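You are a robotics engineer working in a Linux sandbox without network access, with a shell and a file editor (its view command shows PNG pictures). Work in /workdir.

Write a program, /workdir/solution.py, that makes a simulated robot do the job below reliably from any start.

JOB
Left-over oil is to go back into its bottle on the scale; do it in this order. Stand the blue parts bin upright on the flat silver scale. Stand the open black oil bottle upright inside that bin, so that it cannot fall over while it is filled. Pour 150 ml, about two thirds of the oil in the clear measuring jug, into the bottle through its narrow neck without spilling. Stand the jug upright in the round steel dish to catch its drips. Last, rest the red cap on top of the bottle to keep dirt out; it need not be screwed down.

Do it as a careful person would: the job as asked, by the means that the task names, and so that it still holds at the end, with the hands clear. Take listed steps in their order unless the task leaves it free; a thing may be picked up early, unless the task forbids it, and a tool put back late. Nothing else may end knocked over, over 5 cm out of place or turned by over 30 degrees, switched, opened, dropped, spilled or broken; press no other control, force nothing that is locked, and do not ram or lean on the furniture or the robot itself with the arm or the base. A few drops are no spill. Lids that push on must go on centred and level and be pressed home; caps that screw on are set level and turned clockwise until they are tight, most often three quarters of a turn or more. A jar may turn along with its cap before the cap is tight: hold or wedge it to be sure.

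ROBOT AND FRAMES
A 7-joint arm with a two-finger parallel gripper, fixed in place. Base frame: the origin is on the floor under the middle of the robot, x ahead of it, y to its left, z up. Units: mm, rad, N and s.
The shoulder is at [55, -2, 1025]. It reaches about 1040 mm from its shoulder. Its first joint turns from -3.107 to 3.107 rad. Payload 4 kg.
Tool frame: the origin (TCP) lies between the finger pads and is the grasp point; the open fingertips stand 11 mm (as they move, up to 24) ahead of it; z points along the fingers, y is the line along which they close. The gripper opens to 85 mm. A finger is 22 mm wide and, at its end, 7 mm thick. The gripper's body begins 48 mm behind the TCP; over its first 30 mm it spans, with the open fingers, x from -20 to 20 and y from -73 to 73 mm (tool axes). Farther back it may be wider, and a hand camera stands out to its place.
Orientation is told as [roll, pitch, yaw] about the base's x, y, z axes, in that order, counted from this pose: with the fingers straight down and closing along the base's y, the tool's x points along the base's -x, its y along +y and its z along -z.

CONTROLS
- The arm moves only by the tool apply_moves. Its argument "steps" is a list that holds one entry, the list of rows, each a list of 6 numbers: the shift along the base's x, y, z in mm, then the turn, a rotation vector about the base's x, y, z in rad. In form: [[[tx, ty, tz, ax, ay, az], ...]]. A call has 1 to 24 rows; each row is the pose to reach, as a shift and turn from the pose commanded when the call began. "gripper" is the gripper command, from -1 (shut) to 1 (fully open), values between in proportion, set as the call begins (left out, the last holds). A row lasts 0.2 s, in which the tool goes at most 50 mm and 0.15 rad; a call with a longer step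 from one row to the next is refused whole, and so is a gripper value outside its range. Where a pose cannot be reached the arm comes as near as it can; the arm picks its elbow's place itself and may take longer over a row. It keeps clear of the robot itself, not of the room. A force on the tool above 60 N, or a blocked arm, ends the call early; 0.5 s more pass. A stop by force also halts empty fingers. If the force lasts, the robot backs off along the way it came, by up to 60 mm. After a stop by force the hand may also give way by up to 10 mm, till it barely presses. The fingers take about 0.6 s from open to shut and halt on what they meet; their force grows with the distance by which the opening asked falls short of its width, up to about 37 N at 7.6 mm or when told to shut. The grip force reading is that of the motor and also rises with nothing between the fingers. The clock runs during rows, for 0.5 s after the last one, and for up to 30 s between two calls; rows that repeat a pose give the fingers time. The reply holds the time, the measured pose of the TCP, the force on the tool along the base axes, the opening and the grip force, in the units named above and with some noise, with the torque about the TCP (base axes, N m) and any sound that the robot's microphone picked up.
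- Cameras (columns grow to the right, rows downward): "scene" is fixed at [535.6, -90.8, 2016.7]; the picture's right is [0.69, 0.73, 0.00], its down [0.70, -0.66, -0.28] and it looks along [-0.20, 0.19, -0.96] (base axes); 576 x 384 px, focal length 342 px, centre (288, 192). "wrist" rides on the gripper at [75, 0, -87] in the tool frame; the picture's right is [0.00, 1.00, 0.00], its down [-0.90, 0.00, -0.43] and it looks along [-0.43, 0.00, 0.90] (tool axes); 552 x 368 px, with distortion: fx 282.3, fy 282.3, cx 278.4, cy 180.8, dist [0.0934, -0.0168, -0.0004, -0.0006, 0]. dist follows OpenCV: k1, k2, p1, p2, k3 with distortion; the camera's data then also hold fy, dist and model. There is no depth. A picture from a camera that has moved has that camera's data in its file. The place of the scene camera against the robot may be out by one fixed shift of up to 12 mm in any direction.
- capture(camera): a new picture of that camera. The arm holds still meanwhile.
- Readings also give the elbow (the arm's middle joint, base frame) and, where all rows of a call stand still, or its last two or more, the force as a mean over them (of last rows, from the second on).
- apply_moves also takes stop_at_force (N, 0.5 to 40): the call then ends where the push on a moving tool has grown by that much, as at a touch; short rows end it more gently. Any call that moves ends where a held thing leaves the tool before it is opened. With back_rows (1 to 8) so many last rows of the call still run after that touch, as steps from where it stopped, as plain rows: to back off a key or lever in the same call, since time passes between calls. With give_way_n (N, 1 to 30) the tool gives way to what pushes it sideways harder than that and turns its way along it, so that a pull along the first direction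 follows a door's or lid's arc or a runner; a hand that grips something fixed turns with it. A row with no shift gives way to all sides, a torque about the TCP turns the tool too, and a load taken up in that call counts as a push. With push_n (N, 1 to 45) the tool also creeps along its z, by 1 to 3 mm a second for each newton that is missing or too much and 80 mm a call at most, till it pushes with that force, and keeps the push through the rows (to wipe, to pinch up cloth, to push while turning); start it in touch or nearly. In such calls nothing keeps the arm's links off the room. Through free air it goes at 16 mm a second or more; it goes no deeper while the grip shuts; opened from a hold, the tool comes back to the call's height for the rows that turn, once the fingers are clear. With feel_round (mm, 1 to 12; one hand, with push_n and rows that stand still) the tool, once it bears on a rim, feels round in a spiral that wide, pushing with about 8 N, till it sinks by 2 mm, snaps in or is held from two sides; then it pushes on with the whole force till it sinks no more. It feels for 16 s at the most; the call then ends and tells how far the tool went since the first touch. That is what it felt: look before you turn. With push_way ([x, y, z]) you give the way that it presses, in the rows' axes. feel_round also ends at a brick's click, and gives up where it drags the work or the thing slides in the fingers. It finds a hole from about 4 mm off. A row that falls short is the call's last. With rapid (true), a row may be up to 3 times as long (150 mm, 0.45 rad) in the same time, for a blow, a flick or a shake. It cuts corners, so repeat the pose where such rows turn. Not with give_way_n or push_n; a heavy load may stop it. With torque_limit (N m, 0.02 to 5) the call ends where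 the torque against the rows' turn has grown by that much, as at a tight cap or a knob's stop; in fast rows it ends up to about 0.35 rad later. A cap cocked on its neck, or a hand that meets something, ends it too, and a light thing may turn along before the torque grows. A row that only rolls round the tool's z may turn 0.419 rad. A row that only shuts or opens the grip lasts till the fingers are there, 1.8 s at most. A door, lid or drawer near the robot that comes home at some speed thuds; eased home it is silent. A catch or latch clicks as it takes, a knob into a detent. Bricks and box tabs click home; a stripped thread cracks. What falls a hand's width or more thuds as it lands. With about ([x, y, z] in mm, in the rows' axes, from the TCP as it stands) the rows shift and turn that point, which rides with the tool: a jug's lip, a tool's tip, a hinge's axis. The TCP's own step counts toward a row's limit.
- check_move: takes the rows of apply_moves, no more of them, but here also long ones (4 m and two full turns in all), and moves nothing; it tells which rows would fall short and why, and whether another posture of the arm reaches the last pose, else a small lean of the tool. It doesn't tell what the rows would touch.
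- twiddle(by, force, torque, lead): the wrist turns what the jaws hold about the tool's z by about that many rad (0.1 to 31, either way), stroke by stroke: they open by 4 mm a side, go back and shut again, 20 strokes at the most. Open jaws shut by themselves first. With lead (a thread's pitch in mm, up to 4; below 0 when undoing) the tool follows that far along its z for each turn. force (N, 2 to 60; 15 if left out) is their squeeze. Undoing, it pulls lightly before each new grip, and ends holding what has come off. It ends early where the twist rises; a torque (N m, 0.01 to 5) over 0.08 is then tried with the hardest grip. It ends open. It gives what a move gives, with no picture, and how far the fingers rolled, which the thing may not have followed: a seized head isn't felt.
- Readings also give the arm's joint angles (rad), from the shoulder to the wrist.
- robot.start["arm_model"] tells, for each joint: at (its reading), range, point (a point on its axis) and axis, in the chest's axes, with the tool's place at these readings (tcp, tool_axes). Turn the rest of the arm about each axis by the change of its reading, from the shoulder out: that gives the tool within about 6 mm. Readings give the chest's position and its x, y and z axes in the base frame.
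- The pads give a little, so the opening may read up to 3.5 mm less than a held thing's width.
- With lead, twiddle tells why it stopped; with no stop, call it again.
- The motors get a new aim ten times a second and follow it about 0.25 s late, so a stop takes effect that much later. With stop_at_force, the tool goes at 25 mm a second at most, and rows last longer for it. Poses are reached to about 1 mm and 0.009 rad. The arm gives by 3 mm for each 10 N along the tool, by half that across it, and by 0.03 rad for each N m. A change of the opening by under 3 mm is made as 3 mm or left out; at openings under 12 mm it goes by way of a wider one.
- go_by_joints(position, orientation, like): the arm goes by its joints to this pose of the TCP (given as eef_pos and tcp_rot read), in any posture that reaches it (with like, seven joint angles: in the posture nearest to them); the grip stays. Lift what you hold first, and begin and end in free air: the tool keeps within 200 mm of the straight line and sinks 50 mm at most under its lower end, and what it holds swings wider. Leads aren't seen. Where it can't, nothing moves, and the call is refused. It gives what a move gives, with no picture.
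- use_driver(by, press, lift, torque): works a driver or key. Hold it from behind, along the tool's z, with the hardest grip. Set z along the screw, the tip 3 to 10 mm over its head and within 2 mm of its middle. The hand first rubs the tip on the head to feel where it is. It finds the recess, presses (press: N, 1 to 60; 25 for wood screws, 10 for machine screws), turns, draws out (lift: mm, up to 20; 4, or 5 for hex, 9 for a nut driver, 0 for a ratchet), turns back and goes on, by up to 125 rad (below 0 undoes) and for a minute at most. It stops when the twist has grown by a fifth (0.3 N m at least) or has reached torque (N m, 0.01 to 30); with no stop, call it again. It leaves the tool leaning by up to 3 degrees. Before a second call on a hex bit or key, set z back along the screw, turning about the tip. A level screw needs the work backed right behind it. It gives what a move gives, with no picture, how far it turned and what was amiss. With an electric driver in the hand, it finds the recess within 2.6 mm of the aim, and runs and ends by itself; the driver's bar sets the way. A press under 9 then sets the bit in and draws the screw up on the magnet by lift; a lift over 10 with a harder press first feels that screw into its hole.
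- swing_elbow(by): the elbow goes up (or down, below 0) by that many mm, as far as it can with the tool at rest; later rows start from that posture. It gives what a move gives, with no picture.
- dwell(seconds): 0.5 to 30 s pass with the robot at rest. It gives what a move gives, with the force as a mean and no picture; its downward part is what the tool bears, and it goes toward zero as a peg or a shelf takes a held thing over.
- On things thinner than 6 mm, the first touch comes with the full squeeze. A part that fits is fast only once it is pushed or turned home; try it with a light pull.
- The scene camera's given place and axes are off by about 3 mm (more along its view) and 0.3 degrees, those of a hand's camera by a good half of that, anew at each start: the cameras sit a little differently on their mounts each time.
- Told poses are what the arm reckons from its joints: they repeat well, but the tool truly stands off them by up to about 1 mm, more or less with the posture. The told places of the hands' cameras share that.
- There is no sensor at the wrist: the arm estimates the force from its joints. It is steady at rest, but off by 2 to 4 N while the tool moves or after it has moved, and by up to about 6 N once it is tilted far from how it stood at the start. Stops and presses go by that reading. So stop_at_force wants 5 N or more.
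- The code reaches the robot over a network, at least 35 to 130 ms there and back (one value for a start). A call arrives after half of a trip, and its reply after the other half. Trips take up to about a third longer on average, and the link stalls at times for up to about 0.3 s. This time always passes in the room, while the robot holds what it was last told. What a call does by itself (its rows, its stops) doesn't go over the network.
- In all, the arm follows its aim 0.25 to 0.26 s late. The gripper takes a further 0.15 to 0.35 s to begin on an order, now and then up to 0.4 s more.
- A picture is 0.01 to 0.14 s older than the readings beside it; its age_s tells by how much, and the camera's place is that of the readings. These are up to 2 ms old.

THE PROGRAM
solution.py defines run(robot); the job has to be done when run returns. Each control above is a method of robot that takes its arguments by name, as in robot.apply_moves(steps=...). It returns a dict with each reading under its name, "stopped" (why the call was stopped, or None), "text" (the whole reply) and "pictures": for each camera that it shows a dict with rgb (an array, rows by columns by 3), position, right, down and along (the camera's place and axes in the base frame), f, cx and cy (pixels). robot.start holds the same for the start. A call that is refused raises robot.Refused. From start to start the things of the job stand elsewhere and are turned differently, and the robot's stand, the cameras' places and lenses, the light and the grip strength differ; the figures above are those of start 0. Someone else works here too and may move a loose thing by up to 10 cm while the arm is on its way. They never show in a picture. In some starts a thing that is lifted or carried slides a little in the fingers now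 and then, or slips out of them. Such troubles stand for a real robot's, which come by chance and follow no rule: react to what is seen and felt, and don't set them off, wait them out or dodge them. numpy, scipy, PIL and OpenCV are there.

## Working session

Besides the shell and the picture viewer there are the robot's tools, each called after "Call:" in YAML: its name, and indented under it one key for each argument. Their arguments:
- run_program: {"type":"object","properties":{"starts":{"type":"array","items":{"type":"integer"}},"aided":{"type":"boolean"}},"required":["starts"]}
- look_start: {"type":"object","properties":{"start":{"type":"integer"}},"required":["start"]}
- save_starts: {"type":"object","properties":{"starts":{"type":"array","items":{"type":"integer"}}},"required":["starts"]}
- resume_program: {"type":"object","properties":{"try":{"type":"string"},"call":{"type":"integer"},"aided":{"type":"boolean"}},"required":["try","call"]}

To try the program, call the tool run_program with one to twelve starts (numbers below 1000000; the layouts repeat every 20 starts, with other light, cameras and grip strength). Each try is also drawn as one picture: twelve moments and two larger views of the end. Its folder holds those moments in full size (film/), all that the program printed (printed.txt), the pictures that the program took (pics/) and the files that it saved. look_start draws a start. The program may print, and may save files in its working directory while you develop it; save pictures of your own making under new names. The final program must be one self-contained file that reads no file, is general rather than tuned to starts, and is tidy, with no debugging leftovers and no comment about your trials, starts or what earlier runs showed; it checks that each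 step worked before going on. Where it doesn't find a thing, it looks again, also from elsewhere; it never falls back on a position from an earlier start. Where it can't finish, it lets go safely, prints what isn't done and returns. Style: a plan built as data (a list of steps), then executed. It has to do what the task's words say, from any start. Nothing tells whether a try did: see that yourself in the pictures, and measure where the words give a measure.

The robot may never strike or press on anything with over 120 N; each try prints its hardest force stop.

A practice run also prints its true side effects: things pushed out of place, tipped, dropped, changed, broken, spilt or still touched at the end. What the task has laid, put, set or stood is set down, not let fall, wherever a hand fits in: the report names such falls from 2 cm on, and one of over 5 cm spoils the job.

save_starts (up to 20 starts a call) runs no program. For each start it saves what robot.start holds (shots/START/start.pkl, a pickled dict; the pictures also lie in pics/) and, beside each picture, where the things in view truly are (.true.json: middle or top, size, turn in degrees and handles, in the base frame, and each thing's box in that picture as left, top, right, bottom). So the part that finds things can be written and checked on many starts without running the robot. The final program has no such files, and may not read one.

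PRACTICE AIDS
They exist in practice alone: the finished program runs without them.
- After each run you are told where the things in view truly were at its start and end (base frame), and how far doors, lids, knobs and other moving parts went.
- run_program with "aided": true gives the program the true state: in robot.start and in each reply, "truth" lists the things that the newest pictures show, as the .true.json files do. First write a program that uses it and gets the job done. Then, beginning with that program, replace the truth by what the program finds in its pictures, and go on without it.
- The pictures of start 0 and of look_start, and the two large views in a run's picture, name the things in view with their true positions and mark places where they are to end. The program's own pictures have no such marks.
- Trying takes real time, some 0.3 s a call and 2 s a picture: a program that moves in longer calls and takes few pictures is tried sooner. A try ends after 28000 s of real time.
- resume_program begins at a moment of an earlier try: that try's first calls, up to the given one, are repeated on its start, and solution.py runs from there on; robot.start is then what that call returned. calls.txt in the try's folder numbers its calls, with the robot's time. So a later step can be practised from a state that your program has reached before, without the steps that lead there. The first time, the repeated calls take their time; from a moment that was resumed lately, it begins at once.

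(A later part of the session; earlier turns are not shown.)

```bash
cd /workdir/src; cat c_vision.py c_vision2.py
```

```text
# ---------------------------------------------------------------- pictures

class Picture:
    """A camera's picture, split into channels that hardly depend on brightness and colour cast."""

    def __init__(self, data, hiding=()):
        self.eye = np.array(data["position"], float)
        self.axes = np.array([data["right"], data["down"], data["along"]], float)
        self.focal = np.array([data["f"], data.get("fy", data["f"])])
        self.centre = np.array([data["cx"], data["cy"]]) - 0.5
        self.lens = data.get("dist", (0, 0, 0, 0, 0))
        self.rgb = np.asarray(data["rgb"], np.float32)
        red, green, blue = np.moveaxis(np.log(cv2.GaussianBlur(self.rgb, (0, 0), 0.6) + 15), 2, 0)
        self.channels = {"light": (red + green + blue) / 3, "warm light": red, "cold light": blue, "blue": blue - red,
                         "red": red - green, "yellow": green - blue, "green": green - (red + blue) / 2}
        self.open = np.ones(red.shape, np.float32)
        self.open[:2] = self.open[-2:] = self.open[:, :2] = self.open[:, -2:] = 0
        for corners in hiding:
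            cv2.fillConvexPoly(self.open, cv2.convexHull(np.round(self.project(corners)).astype(np.int32)), 0)
        self.blurred = {}

    def project(self, points):
        local = (points - self.eye) @ self.axes.T
        x, y = np.moveaxis(local[..., :2] / np.maximum(local[..., 2:], 5), -1, 0)
        k1, k2, p1, p2, k3 = self.lens
        r2 = np.minimum(x * x + y * y, 2.5)
        gain = 1 + r2 * (k1 + r2 * (k2 + r2 * k3))
        bent = [x * gain + 2 * p1 * x * y + p2 * (r2 + 2 * x * x), y * gain + p1 * (r2 + 2 * y * y) + 2 * p2 * x * y]
        return np.stack(bent, -1) * self.focal + self.centre

    def zoom(self, point):
        """Pixels to the mm at a point."""
        return self.focal[0] / max((point - self.eye) @ self.axes[2], 40)

    def grain(self, point, size=0.8):
        """The blur, in pixels, that suits details of a size in mm at a point."""
        return max(0.75, round(4 * size * self.zoom(point)) / 4)

    @staticmethod
    def sample(image, pixels):
        flat = pixels.astype(np.float32).reshape(-1, pixels.shape[-2], 2)
        return cv2.remap(image, flat, None, cv2.INTER_LINEAR).reshape(pixels.shape[:-1] + image.shape[2:])

    def channel(self, name, blur):
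        if (name, blur) not in self.blurred:
            self.blurred[name, blur] = cv2.GaussianBlur(self.channels[name], (0, 0), blur)
        return self.blurred[name, blur]

    def normals(self, T, stroke):
        """Where a stroke of a thing at pose T lies in the picture, and the way outwards from it."""
        pixels = self.project(placed(T, stroke.points))
        along = unit(self.project(placed(T, stroke.points + stroke.tangents)) - pixels + 1e-9)
        return pixels, np.stack([-along[:, 1], along[:, 0]], 1)

    def contrast(self, cue, pixels, normals, blur):
        """How clearly the picture shows a cue at these places; about 1 or more where it is plain."""
        image, reach = self.channel(cue.channel, blur), (blur + 0.8) * normals
        inside, outside = self.sample(image, pixels - reach), self.sample(image, pixels + reach)
        if cue.kind == "line":
            return (self.sample(image, pixels) - (inside + outside) / 2 - 0.3 * np.abs(inside - outside)) / cue.size
        return np.abs(inside - outside) / cue.size if cue.kind == "edge" else (inside - outside) / cue.size

    def sharpness(self, cue, pixels, normals, blur):
        """From 0 to 1, how far a cue is plain, peaks at these very places, and runs along the contour."""
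        here, before, beyond = (np.maximum(self.contrast(cue, pixels + step * (blur + 2) * normals, normals, blur), 0)
                                for step in (0, -1, 1))
        askew = np.abs(self.contrast(cue, pixels, normals[:, ::-1] * (1, -1), blur))
        return np.tanh(1.5 * here) * np.clip(1.5 - (np.maximum(before, beyond) + 1.8 * askew) / (here + 1e-6), 0, 1)


# ---------------------------------------------------------------- how the things look

@dataclass(frozen=True)
class Cue:
    """A "step" of this size from outside to inside, an "edge" either way, or a thin "line"."""
    channel: str
    size: float
    kind: str = "step"


@dataclass
class Stroke:
    """Points along a contour in a thing's frame; seen from the camera, its inside lies to the left."""
    cue: Cue
    points: np.ndarray
    tangents: np.ndarray
    weight: float = 1.0
    exact: bool = True


def closed(line):
    return np.vstack([line, line[:1]])


def loop(cue, corners, count, steps=None, **more):
    points = spaced(closed(corners), 3 * count, steps)
    return Stroke(cue, points[1::3], unit(points[2::3] - points[::3]), **more)


def ring(radius, z, x=0.0):
    return rounded(radius, radius, radius, z, 48, x)


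def block(*ranges):
    return np.stack(np.meshgrid(*ranges), -1).reshape(-1, 3).astype(float)


def silhouette(cue, parts, eye, count, **more):
    """The outline of a union of convex parts, as seen from `eye`."""
    along = unit(np.vstack(parts).mean(0) - eye)
    right = unit(np.cross(along, (0.3, 0.9, 0.1)))
    axes = np.array([right, np.cross(along, right), along])

    def flat(points):
        local = (points - eye) @ axes.T
        return 1000 * local[:, :2] / np.maximum(local[:, 2:], 5)

    rims = [part[cv2.convexHull(flat(part).astype(np.float32), clockwise=True, returnPoints=False)[:, 0]]
            for part in parts]
    steps = [steps_along(closed(flat(rim))) for rim in rims]
    points, tangents = [], []
    for i, rim in enumerate(rims):
        outline = loop(cue, rim, math.ceil(count * sum(steps[i]) / max(map(sum, steps))), steps[i])
        free = np.ones(len(outline.points), bool)
        for other in rims[:i] + rims[i + 1:]:
            corners = flat(other)
            sides, to = unit(np.roll(corners, -1, 0) - corners), flat(outline.points)[:, None] - corners
            free &= (sides[:, 0] * to[..., 1] - sides[:, 1] * to[..., 0]).max(1) > -0.5
        points.append(outline.points[free])
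        tangents.append(outline.tangents[free])
    return Stroke(cue, np.vstack(points), np.vstack(tangents), **more)


BIN_WALLS = [np.vstack([block((64 * side, 75 * side), (-113.5, 113.5), 0),
                        block((64 * side, 74.5 * side), (-117, 117), 124.5)]) for side in (-1, 1)]
BIN_WALLS += [np.vstack([block((-75, 75), 113.5, 0), block((-74.5, 74.5), (112, 117), 124.5)]),
              np.vstack([block((-75, 75), (-113.5, 113.5), 0), block((-74, 74), (-117, 114), 67)])]
BOTTLE_BODY = np.vstack([rounded(*section, 48) for section in
                         [(51, 24, 16, 0), (54, 26, 18, 8), (55.5, 28.5, 19, 141), (55.5, 25.5, 19, 157),
                          (38, 22.5, 18, 175), (22, 19, 18, 190)]])
BOTTLE_NECK = np.vstack([ring(17, 188), ring(17, 210)])
CAP_SHELL = np.vstack([ring(20.3, 0), ring(20.3, 19), ring(18.3, 22)])
JUG_HANDLE = [np.vstack([block(58, (-10, 10), (127, 139)), block(89, (-10, 10), (125, 134)),
                         block(98, (-10, 10), 122.5)]),
              np.vstack([block((90.5, 99), (-10, 10), 122.5), block((88, 95.5), (-6, 6), 36)])]


def jug_rim():
    angle = all_round(120)
    radius = 59.3 + 11.2 * np.exp(-((angle - math.pi) / 0.3) ** 2)
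    return np.stack([radius * np.cos(angle), radius * np.sin(angle), np.full(120, 145.0)], 1)


def bin_strokes(eye):
    return [silhouette(Cue("blue", 0.35), BIN_WALLS, eye, 70)]


def scale_strokes(eye):
    display, button = rounded(30, 12, 0.1, 18, 40, 1) + (0, -86, 0), ring(9, 21, 56) + (0, -86, 0)
    return [loop(Cue("light", 0.3), rounded(84, 108.6, 14, 18, 120), 70),
            loop(Cue("green", 0.05), display, 14, weight=0.2, exact=False),
            loop(Cue("light", -0.4), button, 8, weight=0.2)]


def bottle_strokes(eye):
    return [silhouette(Cue("cold light", -0.3), [BOTTLE_BODY, BOTTLE_NECK], eye, 60),
            loop(Cue("cold light", -0.2), ring(16.5, 210), 36, weight=0.6)]


def jug_strokes(eye):
    oil = np.vstack([ring(47, 3), ring(48.3, 31)])
    return [loop(Cue("light", 0.03, "line"), jug_rim(), 120),
            silhouette(Cue("light", 0.08, "edge"), JUG_HANDLE, eye, 30, weight=0.3, exact=False),
            silhouette(Cue("yellow", 0.2), [oil], eye, 40, weight=0.7, exact=False)]


def dish_strokes(eye):
    return [loop(Cue("light", 0.25), ring(75.5, 41), 60),
            loop(Cue("light", 0.15, "edge"), ring(63, 14), 40, weight=0.4)]


def cap_strokes(eye):
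    return [silhouette(Cue("red", 0.3), [CAP_SHELL], eye, 48)]


@dataclass(frozen=True)
class Looks:
    strokes: Callable     # the contours for an eye at a given place in the thing's frame
    patch: Cue            # the patch of colour by which it is spotted, with its radius and height
    radius: float
    height: float
    detail: float         # the size of what a first, coarse search has to make out
    period: float         # the turn after which it looks the same; 0 for a round thing
    sure: float           # the match from which a fit is believed


LOOKS = {
    "bin": Looks(bin_strokes, Cue("blue", 0.35), 100, 100, 4, 2 * math.pi, 0.42),
    "scale": Looks(scale_strokes, Cue("light", 0.4), 95, 18, 4, 2 * math.pi, 0.55),
    "bottle": Looks(bottle_strokes, Cue("warm light", -0.8), 42, 130, 2, math.pi, 0.38),
    "jug": Looks(jug_strokes, Cue("yellow", 0.4), 48, 25, 1.2, 2 * math.pi, 0.22),
    "dish": Looks(dish_strokes, Cue("light", 0.4), 70, 20, 2, 0, 0.3),
    "cap": Looks(cap_strokes, Cue("red", 0.3), 21, 15, 2, 0, 0.45),
}


def strokes_of(name, T, picture):
    return [s for s in LOOKS[name].strokes(placed(inverse(T), picture.eye)) if len(s.points)]


# ---------------------------------------------------------------- fitting shapes to pictures

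class Fit(NamedTuple):
    match: float
    pose: np.ndarray


def match_of(fit):
    return fit.match


def grid(spread, step, first=X, second=Y):
    """Shifts that fill a disc."""
    line = np.arange(-(spread // step), spread // step + 1) * step
    a, b = np.meshgrid(line, line)
    inside = np.hypot(a, b) <= spread
    return np.outer(a[inside], first) + np.outer(b[inside], second)


def likeness(picture, name, T, shifts, blur):
    """A rough measure of how well a thing's contours suit the picture, for each shift of pose T."""
    total = np.zeros(len(shifts))
    for stroke in strokes_of(name, T, picture):
        pixels = picture.project(placed(T, stroke.points) + shifts[:, None])
        plain = np.tanh(picture.contrast(stroke.cue, pixels, picture.normals(T, stroke)[1], blur))
        seen = picture.sample(picture.open, pixels)
        total += stroke.weight * (seen * plain + (1 - seen) * 0.15).mean(1)
    return total


def match(picture, name, T):
    """From 0 to 1, how much of a thing's contours shows exactly where pose T puts it."""
    shown = open_share = weight = 0.0
    for stroke in strokes_of(name, T, picture):
        pixels, normals = picture.normals(T, stroke)
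        seen = picture.sample(picture.open, pixels)
        sharp = picture.sharpness(stroke.cue, pixels, normals, picture.grain(placed(T, stroke.points[0])))
        shown += stroke.weight * (seen * sharp).mean()
        open_share += stroke.weight * seen.mean()
        weight += stroke.weight
    return shown / max((open_share + weight / 2) / 1.5, 0.6 * weight)


def refine(picture, name, T, freedoms):
    """Draws a thing's contours onto the edges near them. `freedoms` are small moves of the pose, of about 1 mm."""
    for reach in (4, 4, 3, 2, 2):
        rows, misses = [], []
        for stroke in strokes_of(name, T, picture):
            pixels, normals = picture.normals(T, stroke)
            blur = picture.grain(placed(T, stroke.points[0]))
            across = np.arange(-reach, reach + 0.1, 0.25)
            probes = pixels + max(1, blur) * across[:, None, None] * normals
            seen = picture.sample(picture.open, probes).min(0) > 0.9
            plain = picture.contrast(stroke.cue, probes, normals, blur) * seen
            peak = (plain * np.exp(-0.5 * (across / reach) ** 2)[:, None]).argmax(0)
            near = np.maximum(plain - 0.6 * plain[peak, np.arange(len(peak))], 0)
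            near = near * (abs(across[:, None] - across[peak]) < 1.6)
            miss = across @ near / (near.sum(0) + 1e-9)
            weight = np.tanh(np.maximum(plain.max(0), 0)) * (1 if stroke.exact else 0.2) / (1 + (2 * miss / reach) ** 2)
            weight = np.sqrt(weight * stroke.weight / len(peak))
            rows.append(weight[:, None] * np.stack([((picture.project(placed(free(T, 1), stroke.points)) - pixels)
                                                     * normals).sum(1) for free in freedoms], 1))
            misses.append(weight * miss * max(1, blur))
        J = np.vstack(rows)
        amounts = np.linalg.solve(J.T @ J + 1e-3 * np.eye(len(freedoms)), J.T @ np.concatenate(misses))
        for free, amount in zip(freedoms, amounts):
            T = free(T, amount)
    return T


def sliding(way):
    return lambda T, amount: shifted(T, amount * way)


def turning(axis):
    return lambda T, amount: turned_about(T[:3, 3], turn(axis, amount / 70)) @ T


def settle(picture, name, T):
    """The fit of a standing thing at about pose T. Its distance is left free, as the camera's place is not exact."""
    sight = top_of(name, T) - picture.eye
    freedoms = [sliding(X), sliding(Y), sliding(unit(sight) / 2)] + [turning(Z)] * bool(LOOKS[name].period)
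    fitted = refine(picture, name, T, freedoms)
    sunk = sight * (fitted[2, 3] - T[2, 3]) / sight[2]
    off_level = np.linalg.norm(sunk) / (6 + 0.025 * np.linalg.norm(sight))
    return Fit(match(picture, name, fitted) / (1 + off_level ** 4), shifted(fitted, -sunk))


def leaning(picture, name, T):
    """The best fit of a thing that leans, as on an edge, with its top about where pose T puts it."""
    top = top_of(name, T)
    blur, shifts = picture.grain(top, LOOKS[name].detail), grid(40, 2)
    poses = [turned_about(top, turn(turn(Z, way) @ X, angle)) @ shifted(T, 50 * angle * Z)
             for way in all_round(12) for angle in (0.1, 0.2, 0.3)]
    scores = np.array([likeness(picture, name, S, shifts, blur) for S in poses])
    freedoms = [free(axis) for free in (sliding, turning) for axis in (X, Y, Z)]
    starts = [shifted(poses[i], shifts[scores[i].argmax()]) for i in np.argsort(-scores.max(1))[:3]]
    fits = [refine(picture, name, refine(picture, name, S, freedoms), freedoms) for S in starts]
    return max((Fit(match(picture, name, S), S) for S in fits), key=match_of)


def locate(picture, name, start, spread):
    """The best fit of a standing thing, turned any way, within a distance of `start`."""
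    looks = LOOKS[name]
    top = top_of(name, start)
    blur = picture.grain(top, looks.detail)
    shifts = grid(spread, 1.5 * max(blur, 1) / picture.zoom(top))
    poses = [start @ standing(0, 0, 0, yaw) for yaw in np.arange(0, looks.period + 0.01, 0.08)]
    scores = np.array([likeness(picture, name, T, shifts, blur) for T in poses])
    best = scores.max(1)
    peaks = sorted(np.flatnonzero(best == ndimage.maximum_filter(best, 5, mode="wrap")), key=lambda i: -best[i])
    fits = [settle(picture, name, shifted(poses[i], shifts[scores[i].argmax()])) for i in peaks[:3]]
    return max(fits, key=match_of)


def spots(picture, name, centre, spread, count):
    """Places on the level of `centre` where a patch of a thing's colour and size shows, the plainest first."""
    looks = LOOKS[name]
    line = np.arange(-spread - 2 * looks.radius, spread + 2 * looks.radius, looks.radius / 5)
    places = centre + line[:, None, None] * X + line[:, None] * Y
    pixels = picture.project(places + looks.height * Z)
    seen, channel = picture.sample(picture.open, pixels), picture.channel(looks.patch.channel, 1.0)
    values = np.tanh((picture.sample(channel, pixels) - np.median(channel[picture.open > 0])) / looks.patch.size) * seen
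    patch = ndimage.gaussian_filter(values, 2.5) - 0.8 * ndimage.gaussian_filter(values, 7)
    peaks = (patch == ndimage.maximum_filter(patch, 7)) & (patch > 0.05)
    peaks &= np.linalg.norm(places - centre, axis=-1) < spread
    return places[peaks][np.argsort(-patch[peaks])[:count]]


def finger_blocks(tool, opening):
    """Convex pieces that cover the gripper as the wrist camera sees it."""
    half = opening / 2
    tip = 25 - 13 * (opening / 85) ** 2
    pieces = [block((-22, 22), (-66, 66), (-75, -47))]
    for side in (-1, 1):
        pieces += [block((-12, 12), (side * (half - 1), side * (half + 9)), (tip - 40, tip + 1)),
                   block((-14, 14), (side * (half + 4), side * (half + 18)), (tip - 62, tip - 28)),
                   np.vstack([block((-20, 20), (side * (half + 6), side * (half + 27)), tip - 47),
                              block((-20, 20), (side * 12, side * 66), -68)])]
    return [placed(tool, piece) for piece in pieces]


def arm_blocks(model, joints):
    """Convex pieces that cover the arm as the scene camera sees it."""
    at, _, points, _ = model.forward(joints[None])
    places = [points[0, 0] - 100 * Z, points[0, 1], points[0, 3], points[0, 5], at[0]]
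    ball = np.vstack([ring(62, 0), ring(40, 50), ring(40, -50)])
    mast = np.vstack([ring(50, 0), ring(50, 1750)]) + np.append(MAST, 0)
    return [np.vstack([a + ball, b + ball]) for a, b in zip(places, places[1:])] + [mast]


def sightings(picture, name, centre, spread, count):
    """The likeliest places for a thing within `spread` of `centre`, the best first."""
    found = [locate(picture, name, pose(place), max(8 + 0.4 * LOOKS[name].radius, 15 / picture.zoom(place)))
             for place in spots(picture, name, centre, spread, count)]
    return sorted(found, key=match_of, reverse=True)


def best_fit(picture, name, near):
    """The best place for a standing thing at or round about the pose `near`."""
    return max([locate(picture, name, near, 22), *sightings(picture, name, near[:3, 3], 220, 3)], key=match_of)


def best_stance(picture, name, near, levels):
    """The best fit of a thing that stands on one of the levels (likeliest the first), or else leans."""
    best = best_fit(picture, name, at_height(near, levels[0]))
    if best.match > LOOKS[name].sure + 0.2:
        return best
    others = (best_fit(picture, name, at_height(near, level)) for level in levels[1:])
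    best = max([best] + [fit for fit in others if fit.match > 1.15 * best.match], key=match_of)
    tipped = max((leaning(picture, name, T) for T in (near, best.pose)), key=match_of)
    leans = LOOKS[name].period and tipped.pose[2, 2] < UPRIGHT and tipped.match > best.match + 0.08
    return tipped if leans else best
```

```bash
cd /workdir/src; cat c_hand.py; echo ------; cat z_rec.py; echo ------; cat z_dev.py; echo -----; cat x18.py; echo ----; cat x20.py; echo -----; cat x21.py; cat sub.py; cat logs.sh; ls ../runs | tail -30
```

```text
# ---------------------------------------------------------------- watching the jug in the hand

# Oval sections of the handle's upper part: middle (x, z), half width, half thickness.
HANDLE_SECTIONS = np.array([(58, 133, 10, 5), (76, 132.5, 10, 5), (86, 130, 10, 5), (92, 125, 10, 4.5), (94.5, 116, 10, 4)])
RIM_RADIUS, RIM_HEIGHT = 58.5, 144.5


WALL = np.array([(0, 40, 50.5, 50.5), (0, 135, 58, 58)], float)

def tube_outlines(sections, eye):
    """The two outlines of a tube with oval sections, as seen from `eye`."""
    x, z, wide, thick = spaced(sections, 30).T
    middles = np.stack([x, 0 * x, z], 1)
    across = np.cross(unit(np.gradient(middles, axis=0)), Y)
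    sight = (eye - middles) @ Y / wide + 1j * ((eye - middles) * across).sum(1) / thick
    grazed = [sight / abs(sight) * np.exp(1j * side * np.arccos(1 / abs(sight))) for side in (-1, 1)]
    return [middles + np.outer(wide * g.real, Y) + (thick * g.imag)[:, None] * across for g in grazed]


def held_contours(eye):
    """The outlines of the jug's handle, the near part of its rim and the outline of its wall, as seen from `eye`."""
    angle = np.linspace(-1.2, 1.2, 30)
    rim = np.stack([RIM_RADIUS * np.cos(angle), RIM_RADIUS * np.sin(angle), 0 * angle + RIM_HEIGHT], 1)
    wall = max(tube_outlines(WALL, eye), key=lambda line: line[0, 0])
    return np.array([*tube_outlines(HANDLE_SECTIONS, eye), rim, wall])


def streaks(picture, blur):
    """How plainly, and which way, the picture is streaked at each pixel: as vectors of the doubled angle."""
    down, right = np.gradient(picture.channel("light", 0.9))
    parts = cv2.GaussianBlur(np.dstack([right ** 2 - down ** 2, 2 * right * down, right ** 2 + down ** 2]), (0, 0), blur)
    return parts[..., :2] / (parts[..., 2:] + FLOOR ** 2) * picture.open[..., None]

FLOOR = 0.008

def slides(ranges):
    """Ways in which the jug may slide between the pads: sideways, along its axis, and rolling about the handle's top."""
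    aside, along, roll = block(*ranges).T
    moves = np.tile(np.eye(4), (len(roll), 1, 1))
    moves[:, :3, :3] = Rotation.from_rotvec(np.outer(roll, X)).as_matrix()
    moves[:, :3, 3] = np.outer(aside, Y) + np.outer(along + 135, Z) - moves[:, :3, 2] * 135
    return moves


def held_scores(picture, field, T, moves):
    contours = held_contours(placed(inverse(T), picture.eye))
    poses = T @ moves
    pixels = picture.project(np.einsum("pij,cnj->pcni", poses[:, :3, :3], contours) + poses[:, None, None, :3, 3])
    u, v = np.moveaxis(unit(np.gradient(pixels, axis=2)), -1, 0)
    shown = picture.sample(field, pixels.reshape(len(moves), -1, 2)).reshape(pixels.shape)
    return (shown[..., 0] * (v * v - u * u) - shown[..., 1] * 2 * u * v).mean(2)
------
def tilt_jug(s, yaw, tilt, rate):
    mouth, now = placed(s.things["bottle"], MOUTH), math.acos(min(1, s.carried()[2, 2]))
    if rate < 0.1: rate = 0.04
    tilts = np.linspace(now, tilt, math.ceil(abs(tilt - now) / rate / 0.2) + 2)[1:]
    _label('held')
    if now < 0.1: s.arm.capture('wrist')
    for part in np.array_split(tilts, math.ceil(len(tilts) / (5 if rate < .1 else 8 if tilt else 24))):
        s.arm.follow([shifted(pouring_pose(mouth, yaw, t), turn(Z, yaw) @ Dev.off) @ s.grip for t in part]); s.arm.capture('wrist')
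Job.tilt_jug = tilt_jug
PLAN[4:] = []
OFF = {(141, 453): (-10, 0), (177, 629): (-6, 0), (106, 417): (13, 0), (177, 559): (17, 0), (212, 453): (2, 11)}
def _off(s, r, robot):
    o = OFF.get(tuple(Dev.T['bin'][:2, 3].round().astype(int)), (6, 0)); Dev.off = np.array([o[0] - 6, o[1], 0]); print('offset', o)
_wrap(Job, '__init__', after=_off)
def _g(s):
    if s.held == 'jug' and s.arm.pose[2, 3] < BENCH + 130: _label('grasp' if s.arm.pose[2, 3] < BENCH + 90 else 'lifted'); s.arm.capture('wrist')
_wrap(Job, 'check_grip', _g)
------


# ======== development only
import pickle, time as _time
np.set_printoptions(suppress=True, linewidth=200)
NAMES = {'bin': 'parts bin', 'bottle': 'motor oil bottle', 'jug': 'measuring jug', 'cap': 'lid', 'scale': 'kitchen scale', 'dish': 'steel parts dish'}
def log(*a):
    with open('log.txt', 'a') as f: print(*a, file=f)
def true_poses(truth):
    raw = {t['name']: t for t in truth or []}; out = {}
    for k, n in NAMES.items():
        if n in raw:
            t = raw[n]; T = standing(t['centre'][0], t['centre'][1], t['foot_top_z'][0], math.radians(t['yaw']))
            out[k] = T @ pose((-14, 0, 0)) if k == 'jug' else T
    if 'scale' not in out and 'kitchen scale pan' in raw:
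        t = raw['kitchen scale pan']; out['scale'] = standing(*t['top'][:2], 860, math.radians(t['yaw'])) @ pose((0, -18, 0))
    if 'dish' not in out and 'dish' in raw: out['dish'] = standing(*raw['dish']['top'][:2], 860, 0)
    return out
class Dev: n = 0; T = {}; job = None; label = 'x'; raw = {}; touched = set(); clock = 0
def _wrap(cls, name, before=None, after=None):
    f = getattr(cls, name)
    def g(s, *a, **k):
        if before: before(s, *a)
        r = f(s, *a, **k)
        if after: after(s, r, *a)
        return r
    setattr(cls, name, g)
def _capture(s, camera):
    rep = s.robot.capture(camera=camera); Dev.n += 1; j = Dev.job; now = true_poses(rep.get('truth')); Dev.raw = {t['name']: t for t in rep.get('truth') or []}
    if j.held: Dev.touched.add(j.held)
    for k, T in now.items():
        if k in Dev.T and k not in Dev.touched and level_distance(T, Dev.T[k]) > 5: log('MOVED', Dev.n, Dev.label, k, (T - Dev.T[k])[:3, 3].round(0), round(math.degrees(yaw_of(T) - yaw_of(Dev.T[k]))), 'tcp', s.pose[:3, 3].round(0), 'at', T[:3, 3].round(0), 't', rep.get('clock'))
    Dev.T.update(now)
    pickle.dump(dict(pic=rep['pictures'][camera], pose=s.pose, joints=s.joints, width=s.width, truth=rep.get('truth'), all=dict(Dev.T), scene=dict(j.things), held=j.held, grip=j.grip), open(f'p{Dev.n:02d}_{Dev.label}{"_s" if camera == "scene" else ""}.pkl', 'wb'))
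    return rep['pictures'][camera]
Arm.capture = _capture
def _err(name, T):
    if name not in Dev.T: return ''
    G = Dev.T[name]; p = LOOKS[name].period or 1e-9
    return f"{(T - G)[:3, 3].round(1)} {math.degrees((yaw_of(T) - yaw_of(G) + p / 2) % p - p / 2):.1f}"
def _label(l): Dev.label = l
def _init(s, r, robot): Dev.job = s; Dev.T = true_poses(robot.start.get('truth'))
_wrap(Job, '__init__', after=_init)
_wrap(Job, 'survey', lambda s, *a: _label('survey'))
_wrap(Job, 'look_down', lambda s, n, *a: _label('find_' + n), lambda s, r, n, *a: log('look', Dev.n, n, r is not None, Dev.m, r is not None and _err(n, r), 'LEAN' if r is not None and r[2, 2] < .999 else ''))
_wrap(Job, 'pinpoint', after=lambda s, r, n: log('pinpoint', n, _err(n, s.things[n])))
_wrap(Job, 'check_place', lambda s, n: _label('near_' + n), lambda s, r, n: log('near', Dev.n, n, Dev.m))
_wrap(Job, 'keep_track', lambda s: _label('track'), lambda s, r: r and log('TRACK', Dev.n, [(n, _err(n, s.things[n])) for n in r]))
_wrap(Job, 'weigh', lambda s: _label('read'), lambda s, r: log('weigh', r, s.unweighed and s.unweighed[0] and round(math.degrees(s.unweighed[0]), 1) or ''))
_wrap(Job, 'lower', after=lambda s, r, *a: log('touch', s.held, round(r, 1)))
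_wrap(Arm, 'jump', after=lambda s, r, T, q: r or log('REFUSED', T[:3, 3].round(0), s.joints, q.round(2)))
_wrap(Job, 'let_go', lambda s, *a: s.held and log('RECOVER', s.held, s.arm.width, s.arm.pose[:3, 3].round(0)))
_best_fit, _best_stance, _reading = best_fit, best_stance, grams_shown
def best_fit(*a): r = _best_fit(*a); Dev.m = round(float(r.match), 2); return r
def best_stance(*a): r = _best_stance(*a); Dev.m = round(float(r.match), 2); return r
def grams_shown(p, S):
    r = max(reading(p, S, d, b) for d in (3, 4) for b in (2, 3.5, 5)); log('ocr', Dev.n, round(float(r[0]), 2), round(float(r[1]), 2), r[2]); return _reading(p, S)
def _pouring(s, seconds):
    if not Dev.raw: return
    _label('pour'); s.capture('scene'); j = Dev.job; t = Dev.raw.get(NAMES['jug'])
    if t: log('pouring', (placed(inverse(j.carried()), t['centre']) - [14, 0, 72.5]).round(0), t['tilt'])
_wrap(Arm, 'wait', after=lambda s, r, sec: _pouring(s, sec))
-----
exec(open('/workdir/src/vh.py').read())
np.set_printoptions(suppress=True,linewidth=200,precision=0)
for r in sorted(glob.glob('/workdir/runs/%s'%sys.argv[1])):
    out=[]; last=None
    for f in sorted(glob.glob(r+'/p*_held.pkl'),key=lambda f:int(f.split('/p')[-1].split('_')[0])):
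        d=load(f); t=[t for t in d['truth'] if t['name']=='measuring jug']
        C=d['pose']@inverse(d['grip']); tilt=math.degrees(math.acos(min(1,C[2,2])))
        if not t: out.append('?'); continue
        e=placed(inverse(C),t[0]['centre'])-[14,0,72.5]
        if last is None or np.abs(e-last).max()>1.6: out.append(f"{f.split('/p')[-1][:2]}@{tilt:.0f}/{t[0]['tilt']}{e.round().astype(int).tolist()}".replace(' ','')); last=e
    print(r.split('start')[-1],' '.join(out))
----
exec(open('/workdir/src/vh.py').read()); exec(open('/workdir/src/c_hand.py').read())
from scipy.optimize import minimize
np.set_printoptions(suppress=True,linewidth=200,precision=2)
G=[]
for r,a,b in(('143',54,80),('143',31,42),('73211',31,43),('73211',47,60),('205',31,42),('206',45,60),('206',31,42),('109',31,42),('117',31,42),('205',48,53)):
    ds=[load(f) for f in sorted(glob.glob(f'/workdir/runs/033_start{r}/p*_held.pkl')) if a<=int(f.split('/p')[-1][:2])<=b]
    Ps=[Picture(d['pic'],finger_blocks(d['pose'],d['width'])) for d in ds]; F=np.mean([streaks(P,1.5) for P in Ps],0); d=ds[-1]; T=d['pose']@inverse(d['grip'])
    e=np.mean([placed(inverse(d['pose']@inverse(d['grip'])),[t for t in d['truth'] if t['name']=='measuring jug'][0]['centre'])-[14,0,72.5] for d in ds],0)
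    G.append([Ps[-1],F,T,e,T,r])
M=slides((np.arange(-6,6.1,.5),np.arange(-14,4.1,.5),np.arange(-.09,.091,.015)))
def six(T,x): return T@turned_about(np.array([80,0,135.]),turn(x[3:],1/60))@pose(x[:3])
I=np.eye(4)[None]
for it in range(4):
    for g in G:
        if it==0: s=held_scores(g[0],g[1],g[2],M).mean(1); g[4]=g[2]@M[s.argmax()]
        def f(x):
            T=six(g[4],x); c=placed(inverse(g[2]),placed(T,(14,0,72.5)))-(14,0,72.5)-g[3]
            return -held_scores(g[0],g[1],T,I).mean()+0.01*(c@c)
        g[4]=six(g[4],minimize(f,np.zeros(6),method='Powell',options=dict(maxiter=4)).x)
    H0=HANDLE_SECTIONS.copy(); W0=WALL.copy()
    def f(x):
        global HANDLE_SECTIONS,RIM_RADIUS,RIM_HEIGHT
        HANDLE_SECTIONS=H0.copy(); HANDLE_SECTIONS[:3,1]+=x[:3]; HANDLE_SECTIONS[3:,0]+=x[3:5]; HANDLE_SECTIONS[:,2]+=x[5]+x[6]*np.linspace(-1,1,5); HANDLE_SECTIONS[:,3]+=x[7]+x[8]*np.linspace(-1,1,5); RIM_RADIUS,RIM_HEIGHT=R0+x[9:11]; WALL[:,2:]=W0[:,2:]+x[11:,None]
        return -np.mean([held_scores(g[0],g[1],g[4],I).mean() for g in G])+0.002*x@x
    R0=np.array([RIM_RADIUS,RIM_HEIGHT]); r=minimize(f,np.zeros(13),method='Powell',options=dict(maxiter=4)); f(r.x); print(r.fun)
print(HANDLE_SECTIONS,WALL,RIM_RADIUS,RIM_HEIGHT); ims=[]
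for P,F,T0,e,T,r in G:
    D=inverse(T0)@T; print(r,held_scores(P,F,T,I)[0],'true',e,'fit',placed(D,(14,0,72.5))-(14,0,72.5),'lip',placed(D,LIP)-LIP,np.degrees(Rotation.from_matrix(D[:3,:3]).as_rotvec()))
    im=cv2.cvtColor(np.clip(np.linalg.norm(F,axis=2)*300,0,255).astype(np.uint8),cv2.COLOR_GRAY2BGR)
    for p in P.project(placed(T,held_contours(placed(inverse(T),P.eye)))).reshape(-1,2):
        if abs(p).max()<2000: cv2.circle(im,tuple(np.round(p).astype(int).tolist()),1,(0,0,255),-1)
    ims.append(im[:250,:330])
cv2.imwrite('/tmp/m.png',tile(ims[:8],4))
-----
exec(open('/workdir/src/vh.py').read()); exec(open('/workdir/src/c_hand.py').read())
from scipy.optimize import minimize
np.set_printoptions(suppress=True,linewidth=200,precision=2)
HANDLE_SECTIONS=np.array([[58,132.3,11.2,5.7],[76,133.1,10.8,5.9],[86,131.4,10.4,6.1],[92.1,125,10,5.8],[95.4,116,9.7,5.5]]); WALL[:,2:]=[[51.2],[58.4]]
G=[]; C={}
def jt(d): return [t for t in d['truth'] if t['name']=='measuring jug'][0]
for r,a,b in(('143',54,80),('143',31,42),('73211',31,43),('73211',47,60),('205',31,42),('205',48,53),('206',31,42),('206',45,60),('109',31,42),('109',46,60),('117',31,42),('117',58,70)):
    ds=[load(f) for f in sorted(glob.glob(f'/workdir/runs/033_start{r}/p*_held.pkl')) if a<=int(f.split('/p')[-1][:2])<=b][:10]
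    Ps=[Picture(d['pic'],finger_blocks(d['pose'],d['width'])) for d in ds]; F=np.mean([streaks(P,1.5) for P in Ps],0); d=ds[-1]; T=d['pose']@inverse(d['grip'])
    loc=lambda d,p:placed(inverse(d['pose']@inverse(d['grip'])),p)
    e=np.mean([loc(d,jt(d)['centre'])-[14,0,72.5] for d in ds],0); h=np.mean([loc(d,jt(d)['handles'][0])-[94.6,0,80] for d in ds],0)
    G.append(dict(P=Ps[-1],F=F,T0=T,e=e,h=h,r=r,x=np.zeros(6),eye=Ps[-1].eye.copy(),R=d['pose'][:3,:3],T1=T@pose(e))); C[r]=np.zeros(3)
def six(T,x): return T@turned_about(np.array([14,0,72.5]),turn(x[3:],1/60))@pose(x[:3])
I=np.eye(4)[None]
def sc(g,x,c,M=I): g['P'].eye=g['eye']+g['R']@c; return held_scores(g['P'],g['F'],six(g['T1'],x),M)
def pen(g,x):
    D=inverse(g['T0'])@six(g['T1'],x); a=placed(D,(14,0,72.5))-(14,0,72.5)-g['e']; b=placed(D,(94.6,0,80))-(94.6,0,80)-g['h']; return 0.05*(a@a+b@b)+0.002*x[3]**2
for r in C:
    gs=[g for g in G if g['r']==r]; cs=block(*[np.arange(-5,5.1,1)]*3); RM=np.array([turned_about(np.array([14,0,72.5]),turn(X,a)) for a in np.arange(-.06,.061,.012)])
    s=[sum((sc(g,np.zeros(6),c,RM).mean(1)-0.002*(np.arange(-5,6)*.72)**2).max() for g in gs)-0.002*c@c for c in cs]; C[r]=cs[np.argmax(s)]
    for g in gs: g['x'][3]=60*np.arange(-.06,.061,.012)[sc(g,np.zeros(6),C[r],RM).mean(1).argmax()]
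for it in range(4):
    for r in C:
        gs=[g for g in G if g['r']==r]
        def f(v): return sum(pen(g,v[3+6*i:9+6*i])-sc(g,v[3+6*i:9+6*i],v[:3]).mean() for i,g in enumerate(gs))+0.002*v[:3]@v[:3]
        v=minimize(f,np.concatenate([C[r]]+[g['x'] for g in gs]),method='BFGS',options=dict(maxiter=25,eps=.1)).x; C[r]=v[:3]
        for i,g in enumerate(gs): g['x']=v[3+6*i:9+6*i]
    H0=HANDLE_SECTIONS.copy(); W0=WALL.copy()
    def f(x):
        global HANDLE_SECTIONS,RIM_RADIUS,RIM_HEIGHT
        HANDLE_SECTIONS=H0.copy(); HANDLE_SECTIONS[:3,1]+=x[:3]; HANDLE_SECTIONS[3:,0]+=x[3:5]; HANDLE_SECTIONS[:,2]+=x[5]+x[6]*np.linspace(-1,1,5); HANDLE_SECTIONS[:,3]+=x[7]+x[8]*np.linspace(-1,1,5); RIM_RADIUS,RIM_HEIGHT=R0+x[9:11]; WALL[:,2:]=W0[:,2:]+x[11:,None]
        return -np.mean([sc(g,g['x'],C[g['r']]).mean() for g in G])+0.002*x@x
    R0=np.array([RIM_RADIUS,RIM_HEIGHT]); r=minimize(f,np.zeros(13),method='Powell',options=dict(maxiter=3)); f(r.x); print(r.fun)
print(HANDLE_SECTIONS,WALL,RIM_RADIUS,RIM_HEIGHT,C)
for g in G:
    D=inverse(g['T0'])@six(g['T1'],g['x']); print(g['r'],sc(g,g['x'],C[g['r']])[0],'true',g['e'],g['h'],'lip',placed(D,LIP)-LIP,np.degrees(Rotation.from_matrix(D[:3,:3]).as_rotvec()))
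def sub(fn,*pairs):
    s=open(fn).read()
    for a,b in zip(pairs[::2],pairs[1::2]):
        if isinstance(a,tuple):
            i=s.index(a[0]); j=s.index(a[1],i) if a[1] else len(s); s=s[:i]+b+s[j:]
        else:
            assert s.count(a)==1,(fn,a,s.count(a)); s=s.replace(a,b)
    open(fn,'w').write(s)
#!/bin/sh
# logs.sh run-prefix [pattern]: compact logs
for d in /workdir/runs/$1_start*; do echo "== ${d##*start}: $(grep -E "${2:-FAULT|REFUSED|TRACK|LEAN|MOVED|RECOVER|touch|pouring|weigh|inhand|False [0-9.]+ \[|near.*True}" $d/log.txt | sed 's/  */ /g; s/touch /t./; s/pouring /P/; s/inhand /I/; s/weigh /W/; s/\[ /[/' | tr '\n' ';')"; done
030_start202
030_start203
030_start204
030_start205
030_start206
030_start207
030_start208
030_start209
031_start128433
031_start256774
031_start391095
031_start4810
031_start507316
031_start644857
031_start73211
031_start781238
031_start90512
031_start935679
032_start73211
033_start109
033_start117
033_start143
033_start205
033_start206
033_start73211
034_start200
034_start201
034_start203
034_start207
034_start208
```

```bash
cd /workdir/src; export OMP_NUM_THREADS=1; cat vh.py; python3 x18.py '033_*'; python3 x18.py '034_*'; ls ../runs/034_start200 | tr '\n' ' '
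```

```text
# vision harness
import sys, glob, pickle, json, time
exec(''.join(open('/workdir/src/'+f).read() for f in ('a_core.py','b_things.py','c_aided.py')))
exec(open('/workdir/src/c_vision.py').read())
try: exec(open('/workdir/src/c_vision2.py').read())
except FileNotFoundError: pass
exec(open('/workdir/src/c_ocr.py').read())
log=lambda *a:None
def load(f): return pickle.load(open(f,'rb'))
def tile(ims,cols):
    h=max(i.shape[0] for i in ims); w=max(i.shape[1] for i in ims); rows=(len(ims)+cols-1)//cols
    M=np.zeros((rows*h,cols*w,3),np.uint8)
    for k,i in enumerate(ims): M[k//cols*h:k//cols*h+i.shape[0],k%cols*w:k%cols*w+i.shape[1]]=i
    return M
def overlay(P,name,T,size=460,label='',T2=None):
    S=strokes_of(name,T,P); px=np.vstack([P.normals(T,s)[0] for s in S]); px=np.clip(px,0,np.array(P.rgb.shape[1::-1]))
    c=(px.min(0)+px.max(0))/2; k=size/((px.max(0)-px.min(0)).max()*1.12+12)
    M=np.array([[k,0,size/2-k*c[0]],[0,k,size/2-k*c[1]]])
    im=np.clip(cv2.warpAffine((P.rgb*(0.6+0.4*P.open[...,None]))[:,:,::-1],M,(size,size),flags=cv2.INTER_CUBIC),0,255).astype(np.uint8).copy()
    for TT,col in((T,(0,255,0)),(T2,(255,0,255))):
      if TT is not None:
        for s in strokes_of(name,TT,P):
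            p,n=P.normals(TT,s); p=p*k+M[:,2]
            for a,b in zip(p,n):
                if abs(a).max()<5000: cv2.circle(im,tuple(np.round(a*8).astype(int).tolist()),8,col,-1,cv2.LINE_AA,3)
    cv2.putText(im,label,(3,12),0,0.42,(0,255,255),1); return im
level_distance=lambda A,B: np.linalg.norm(A[:2,3]-B[:2,3])
109 31@0/1[-1,-1,1] 43@1/2[-1,-2,-4] 45@0/2[-1,-3,1] 46@24/24[0,-3,-5]
117 31@0/1[-1,-6,-1] 56@0/0[-1,0,0] 58@45/45[-1,-2,-3]
143 31@0/1[-1,-4,1] 43@0/1[-1,-5,-1] 54@0/0[-1,0,-1]
205 31@0/1[-1,-2,-3] 45@0/1[0,-2,1] 46@24/24[0,-2,-3] 48@65/66[-1,-3,-8] 55@0/2[-1,-2,-16]
206 31@0/0[0,-3,-1] 45@0/3[0,-5,-6]
73211 31@0/0[-1,1,0] 47@0/2[-1,-3,-9]
200 33@0/1[0,0,0]
201 33@0/1[0,2,1] 51@68/68[-1,0,1]
203 36@0/0[-1,0,0]
207 33@0/0[-1,1,0]
208 33@0/1[0,3,0]
calls.txt film film.png log.txt p01_x_s.pkl p02_track_s.pkl p03_find_scale.pkl p04_find_scale.pkl p05_find_bin.pkl p06_find_bin.pkl p07_near_bin.pkl p08_track_s.pkl p09_track_s.pkl p10_find_bin.pkl p11_read.pkl p12_track_s.pkl p13_find_bin.pkl p14_find_bin.pkl p15_find_bottle.pkl p16_find_bottle.pkl p17_near_bottle.pkl p18_track_s.pkl p19_track_s.pkl p20_find_bottle.pkl p21_read.pkl p22_track_s.pkl p23_find_bottle.pkl p24_find_bottle.pkl p25_find_dish.pkl p26_find_dish.pkl p27_find_jug.pkl p28_find_jug.pkl p29_near_jug.pkl p30_near_jug.pkl p31_grasp.pkl p32_lifted.pkl p33_held.pkl p34_held.pkl p35_held.pkl p36_held.pkl p37_held.pkl p38_held.pkl p39_held.pkl p40_held.pkl p41_held.pkl p42_held.pkl p43_held.pkl p44_pour_s.pkl p45_held.pkl p46_read.pkl p47_held.pkl p48_held.pkl p49_held.pkl p50_held.pkl p51_held.pkl p52_held.pkl p53_held.pkl p54_held.pkl p55_held.pkl p56_held.pkl p57_pour_s.pkl p58_held.pkl p59_read.pkl p60_grasp.pkl pics printed.txt solution.py 
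```

```bash
cd /workdir/src; export OMP_NUM_THREADS=1; time python3 x21.py
```

```text
-0.5450592430767506
-0.5488497301948105
-0.5500780021047464
-0.5511112250107393
[[ 58.   131.85  11.44   5.43]
 [ 76.   133.04  11.06   5.57]
 [ 86.   131.05  10.68   5.72]
 [ 92.91 125.    10.31   5.36]
 [ 95.82 116.    10.03   5.  ]] [[  0.    40.    51.55  51.55]
 [  0.   135.    58.17  58.17]] 58.0922332833096 144.48606240094063 {'143': array([-0.7 ,  0.61,  1.02]), '73211': array([ 0.42, -2.75,  1.  ]), '205': array([-3.5 ,  0.83,  0.95]), '206': array([-3.31, -1.2 , -1.03]), '109': array([-2.01,  1.13,  1.46]), '117': array([ 1.65,  1.21, -1.93])}
143 [0.7  0.75 0.28 0.68] true [-0.41  0.33 -0.07] [-0.64  1.87 -0.16] lip [-1.03 -2.29 -1.01] [ 0.78 -0.33  1.08]
143 [0.64 0.37 0.52 0.75] true [-1.13 -4.08  0.59] [-1.14 -3.95  0.25] lip [-1.26 -6.52  0.21] [ 1.71 -0.05  0.18]
73211 [0.61 0.54 0.26 0.66] true [-0.74  0.28 -0.31] [-1.06  1.68  0.05] lip [-1.69 -1.3  -1.43] [ 0.12 -0.56  0.87]
73211 [0.58 0.47 0.44 0.57] true [-0.95 -3.07 -8.05] [-1.14 -0.06 -7.95] lip [-1.34 -9.02 -9.08] [ 2.03 -0.38  2.22]
205 [0.64 0.6  0.29 0.66] true [-0.67 -1.71 -3.14] [-1.01  1.11 -2.82] lip [-1.82 -4.97 -4.71] [ 0.08 -0.74  2.01]
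205 [0.54 0.52 0.44 0.52] true [-0.84 -2.46 -7.41] [-1.1  -0.28 -7.05] lip [-1.77 -7.31 -8.93] [ 1.51 -0.68  1.79]
206 [0.64 0.61 0.27 0.63] true [-0.48 -2.71 -0.3 ] [-0.73 -2.23 -0.07] lip [-1.34 -4.78 -1.33] [ 0.95 -0.48  0.45]
206 [0.57 0.5  0.43 0.62] true [-0.78 -4.53 -5.48] [-0.93 -6.91 -5.41] lip [-1.14  1.03 -6.15] [-2.29 -0.26 -1.83]
109 [0.69 0.75 0.3  0.74] true [-0.49 -0.77  0.22] [-0.74  1.59  0.4 ] lip [-1.31 -5.78 -1.07] [ 1.66 -0.56  1.86]
109 [0.6  0.44 0.53 0.67] true [-0.83 -2.91 -5.22] [-1.2  -0.14 -5.15] lip [-1.15 -9.24 -5.97] [ 2.79 -0.25  1.97]
117 [0.53 0.62 0.41 0.57] true [-0.98 -6.   -0.4 ] [-1.29 -6.85 -0.55] lip [-1.84 -4.35 -1.39] [-0.49 -0.44 -0.69]
117 [0.63 0.69 0.3  0.65] true [-0.78 -1.68 -2.65] [-1.21  2.1  -2.64] lip [-1.26 -6.05 -3.52] [ 0.05 -0.33  2.76]
real	0m43.268s
user	0m43.078s
sys	0m0.164s
```

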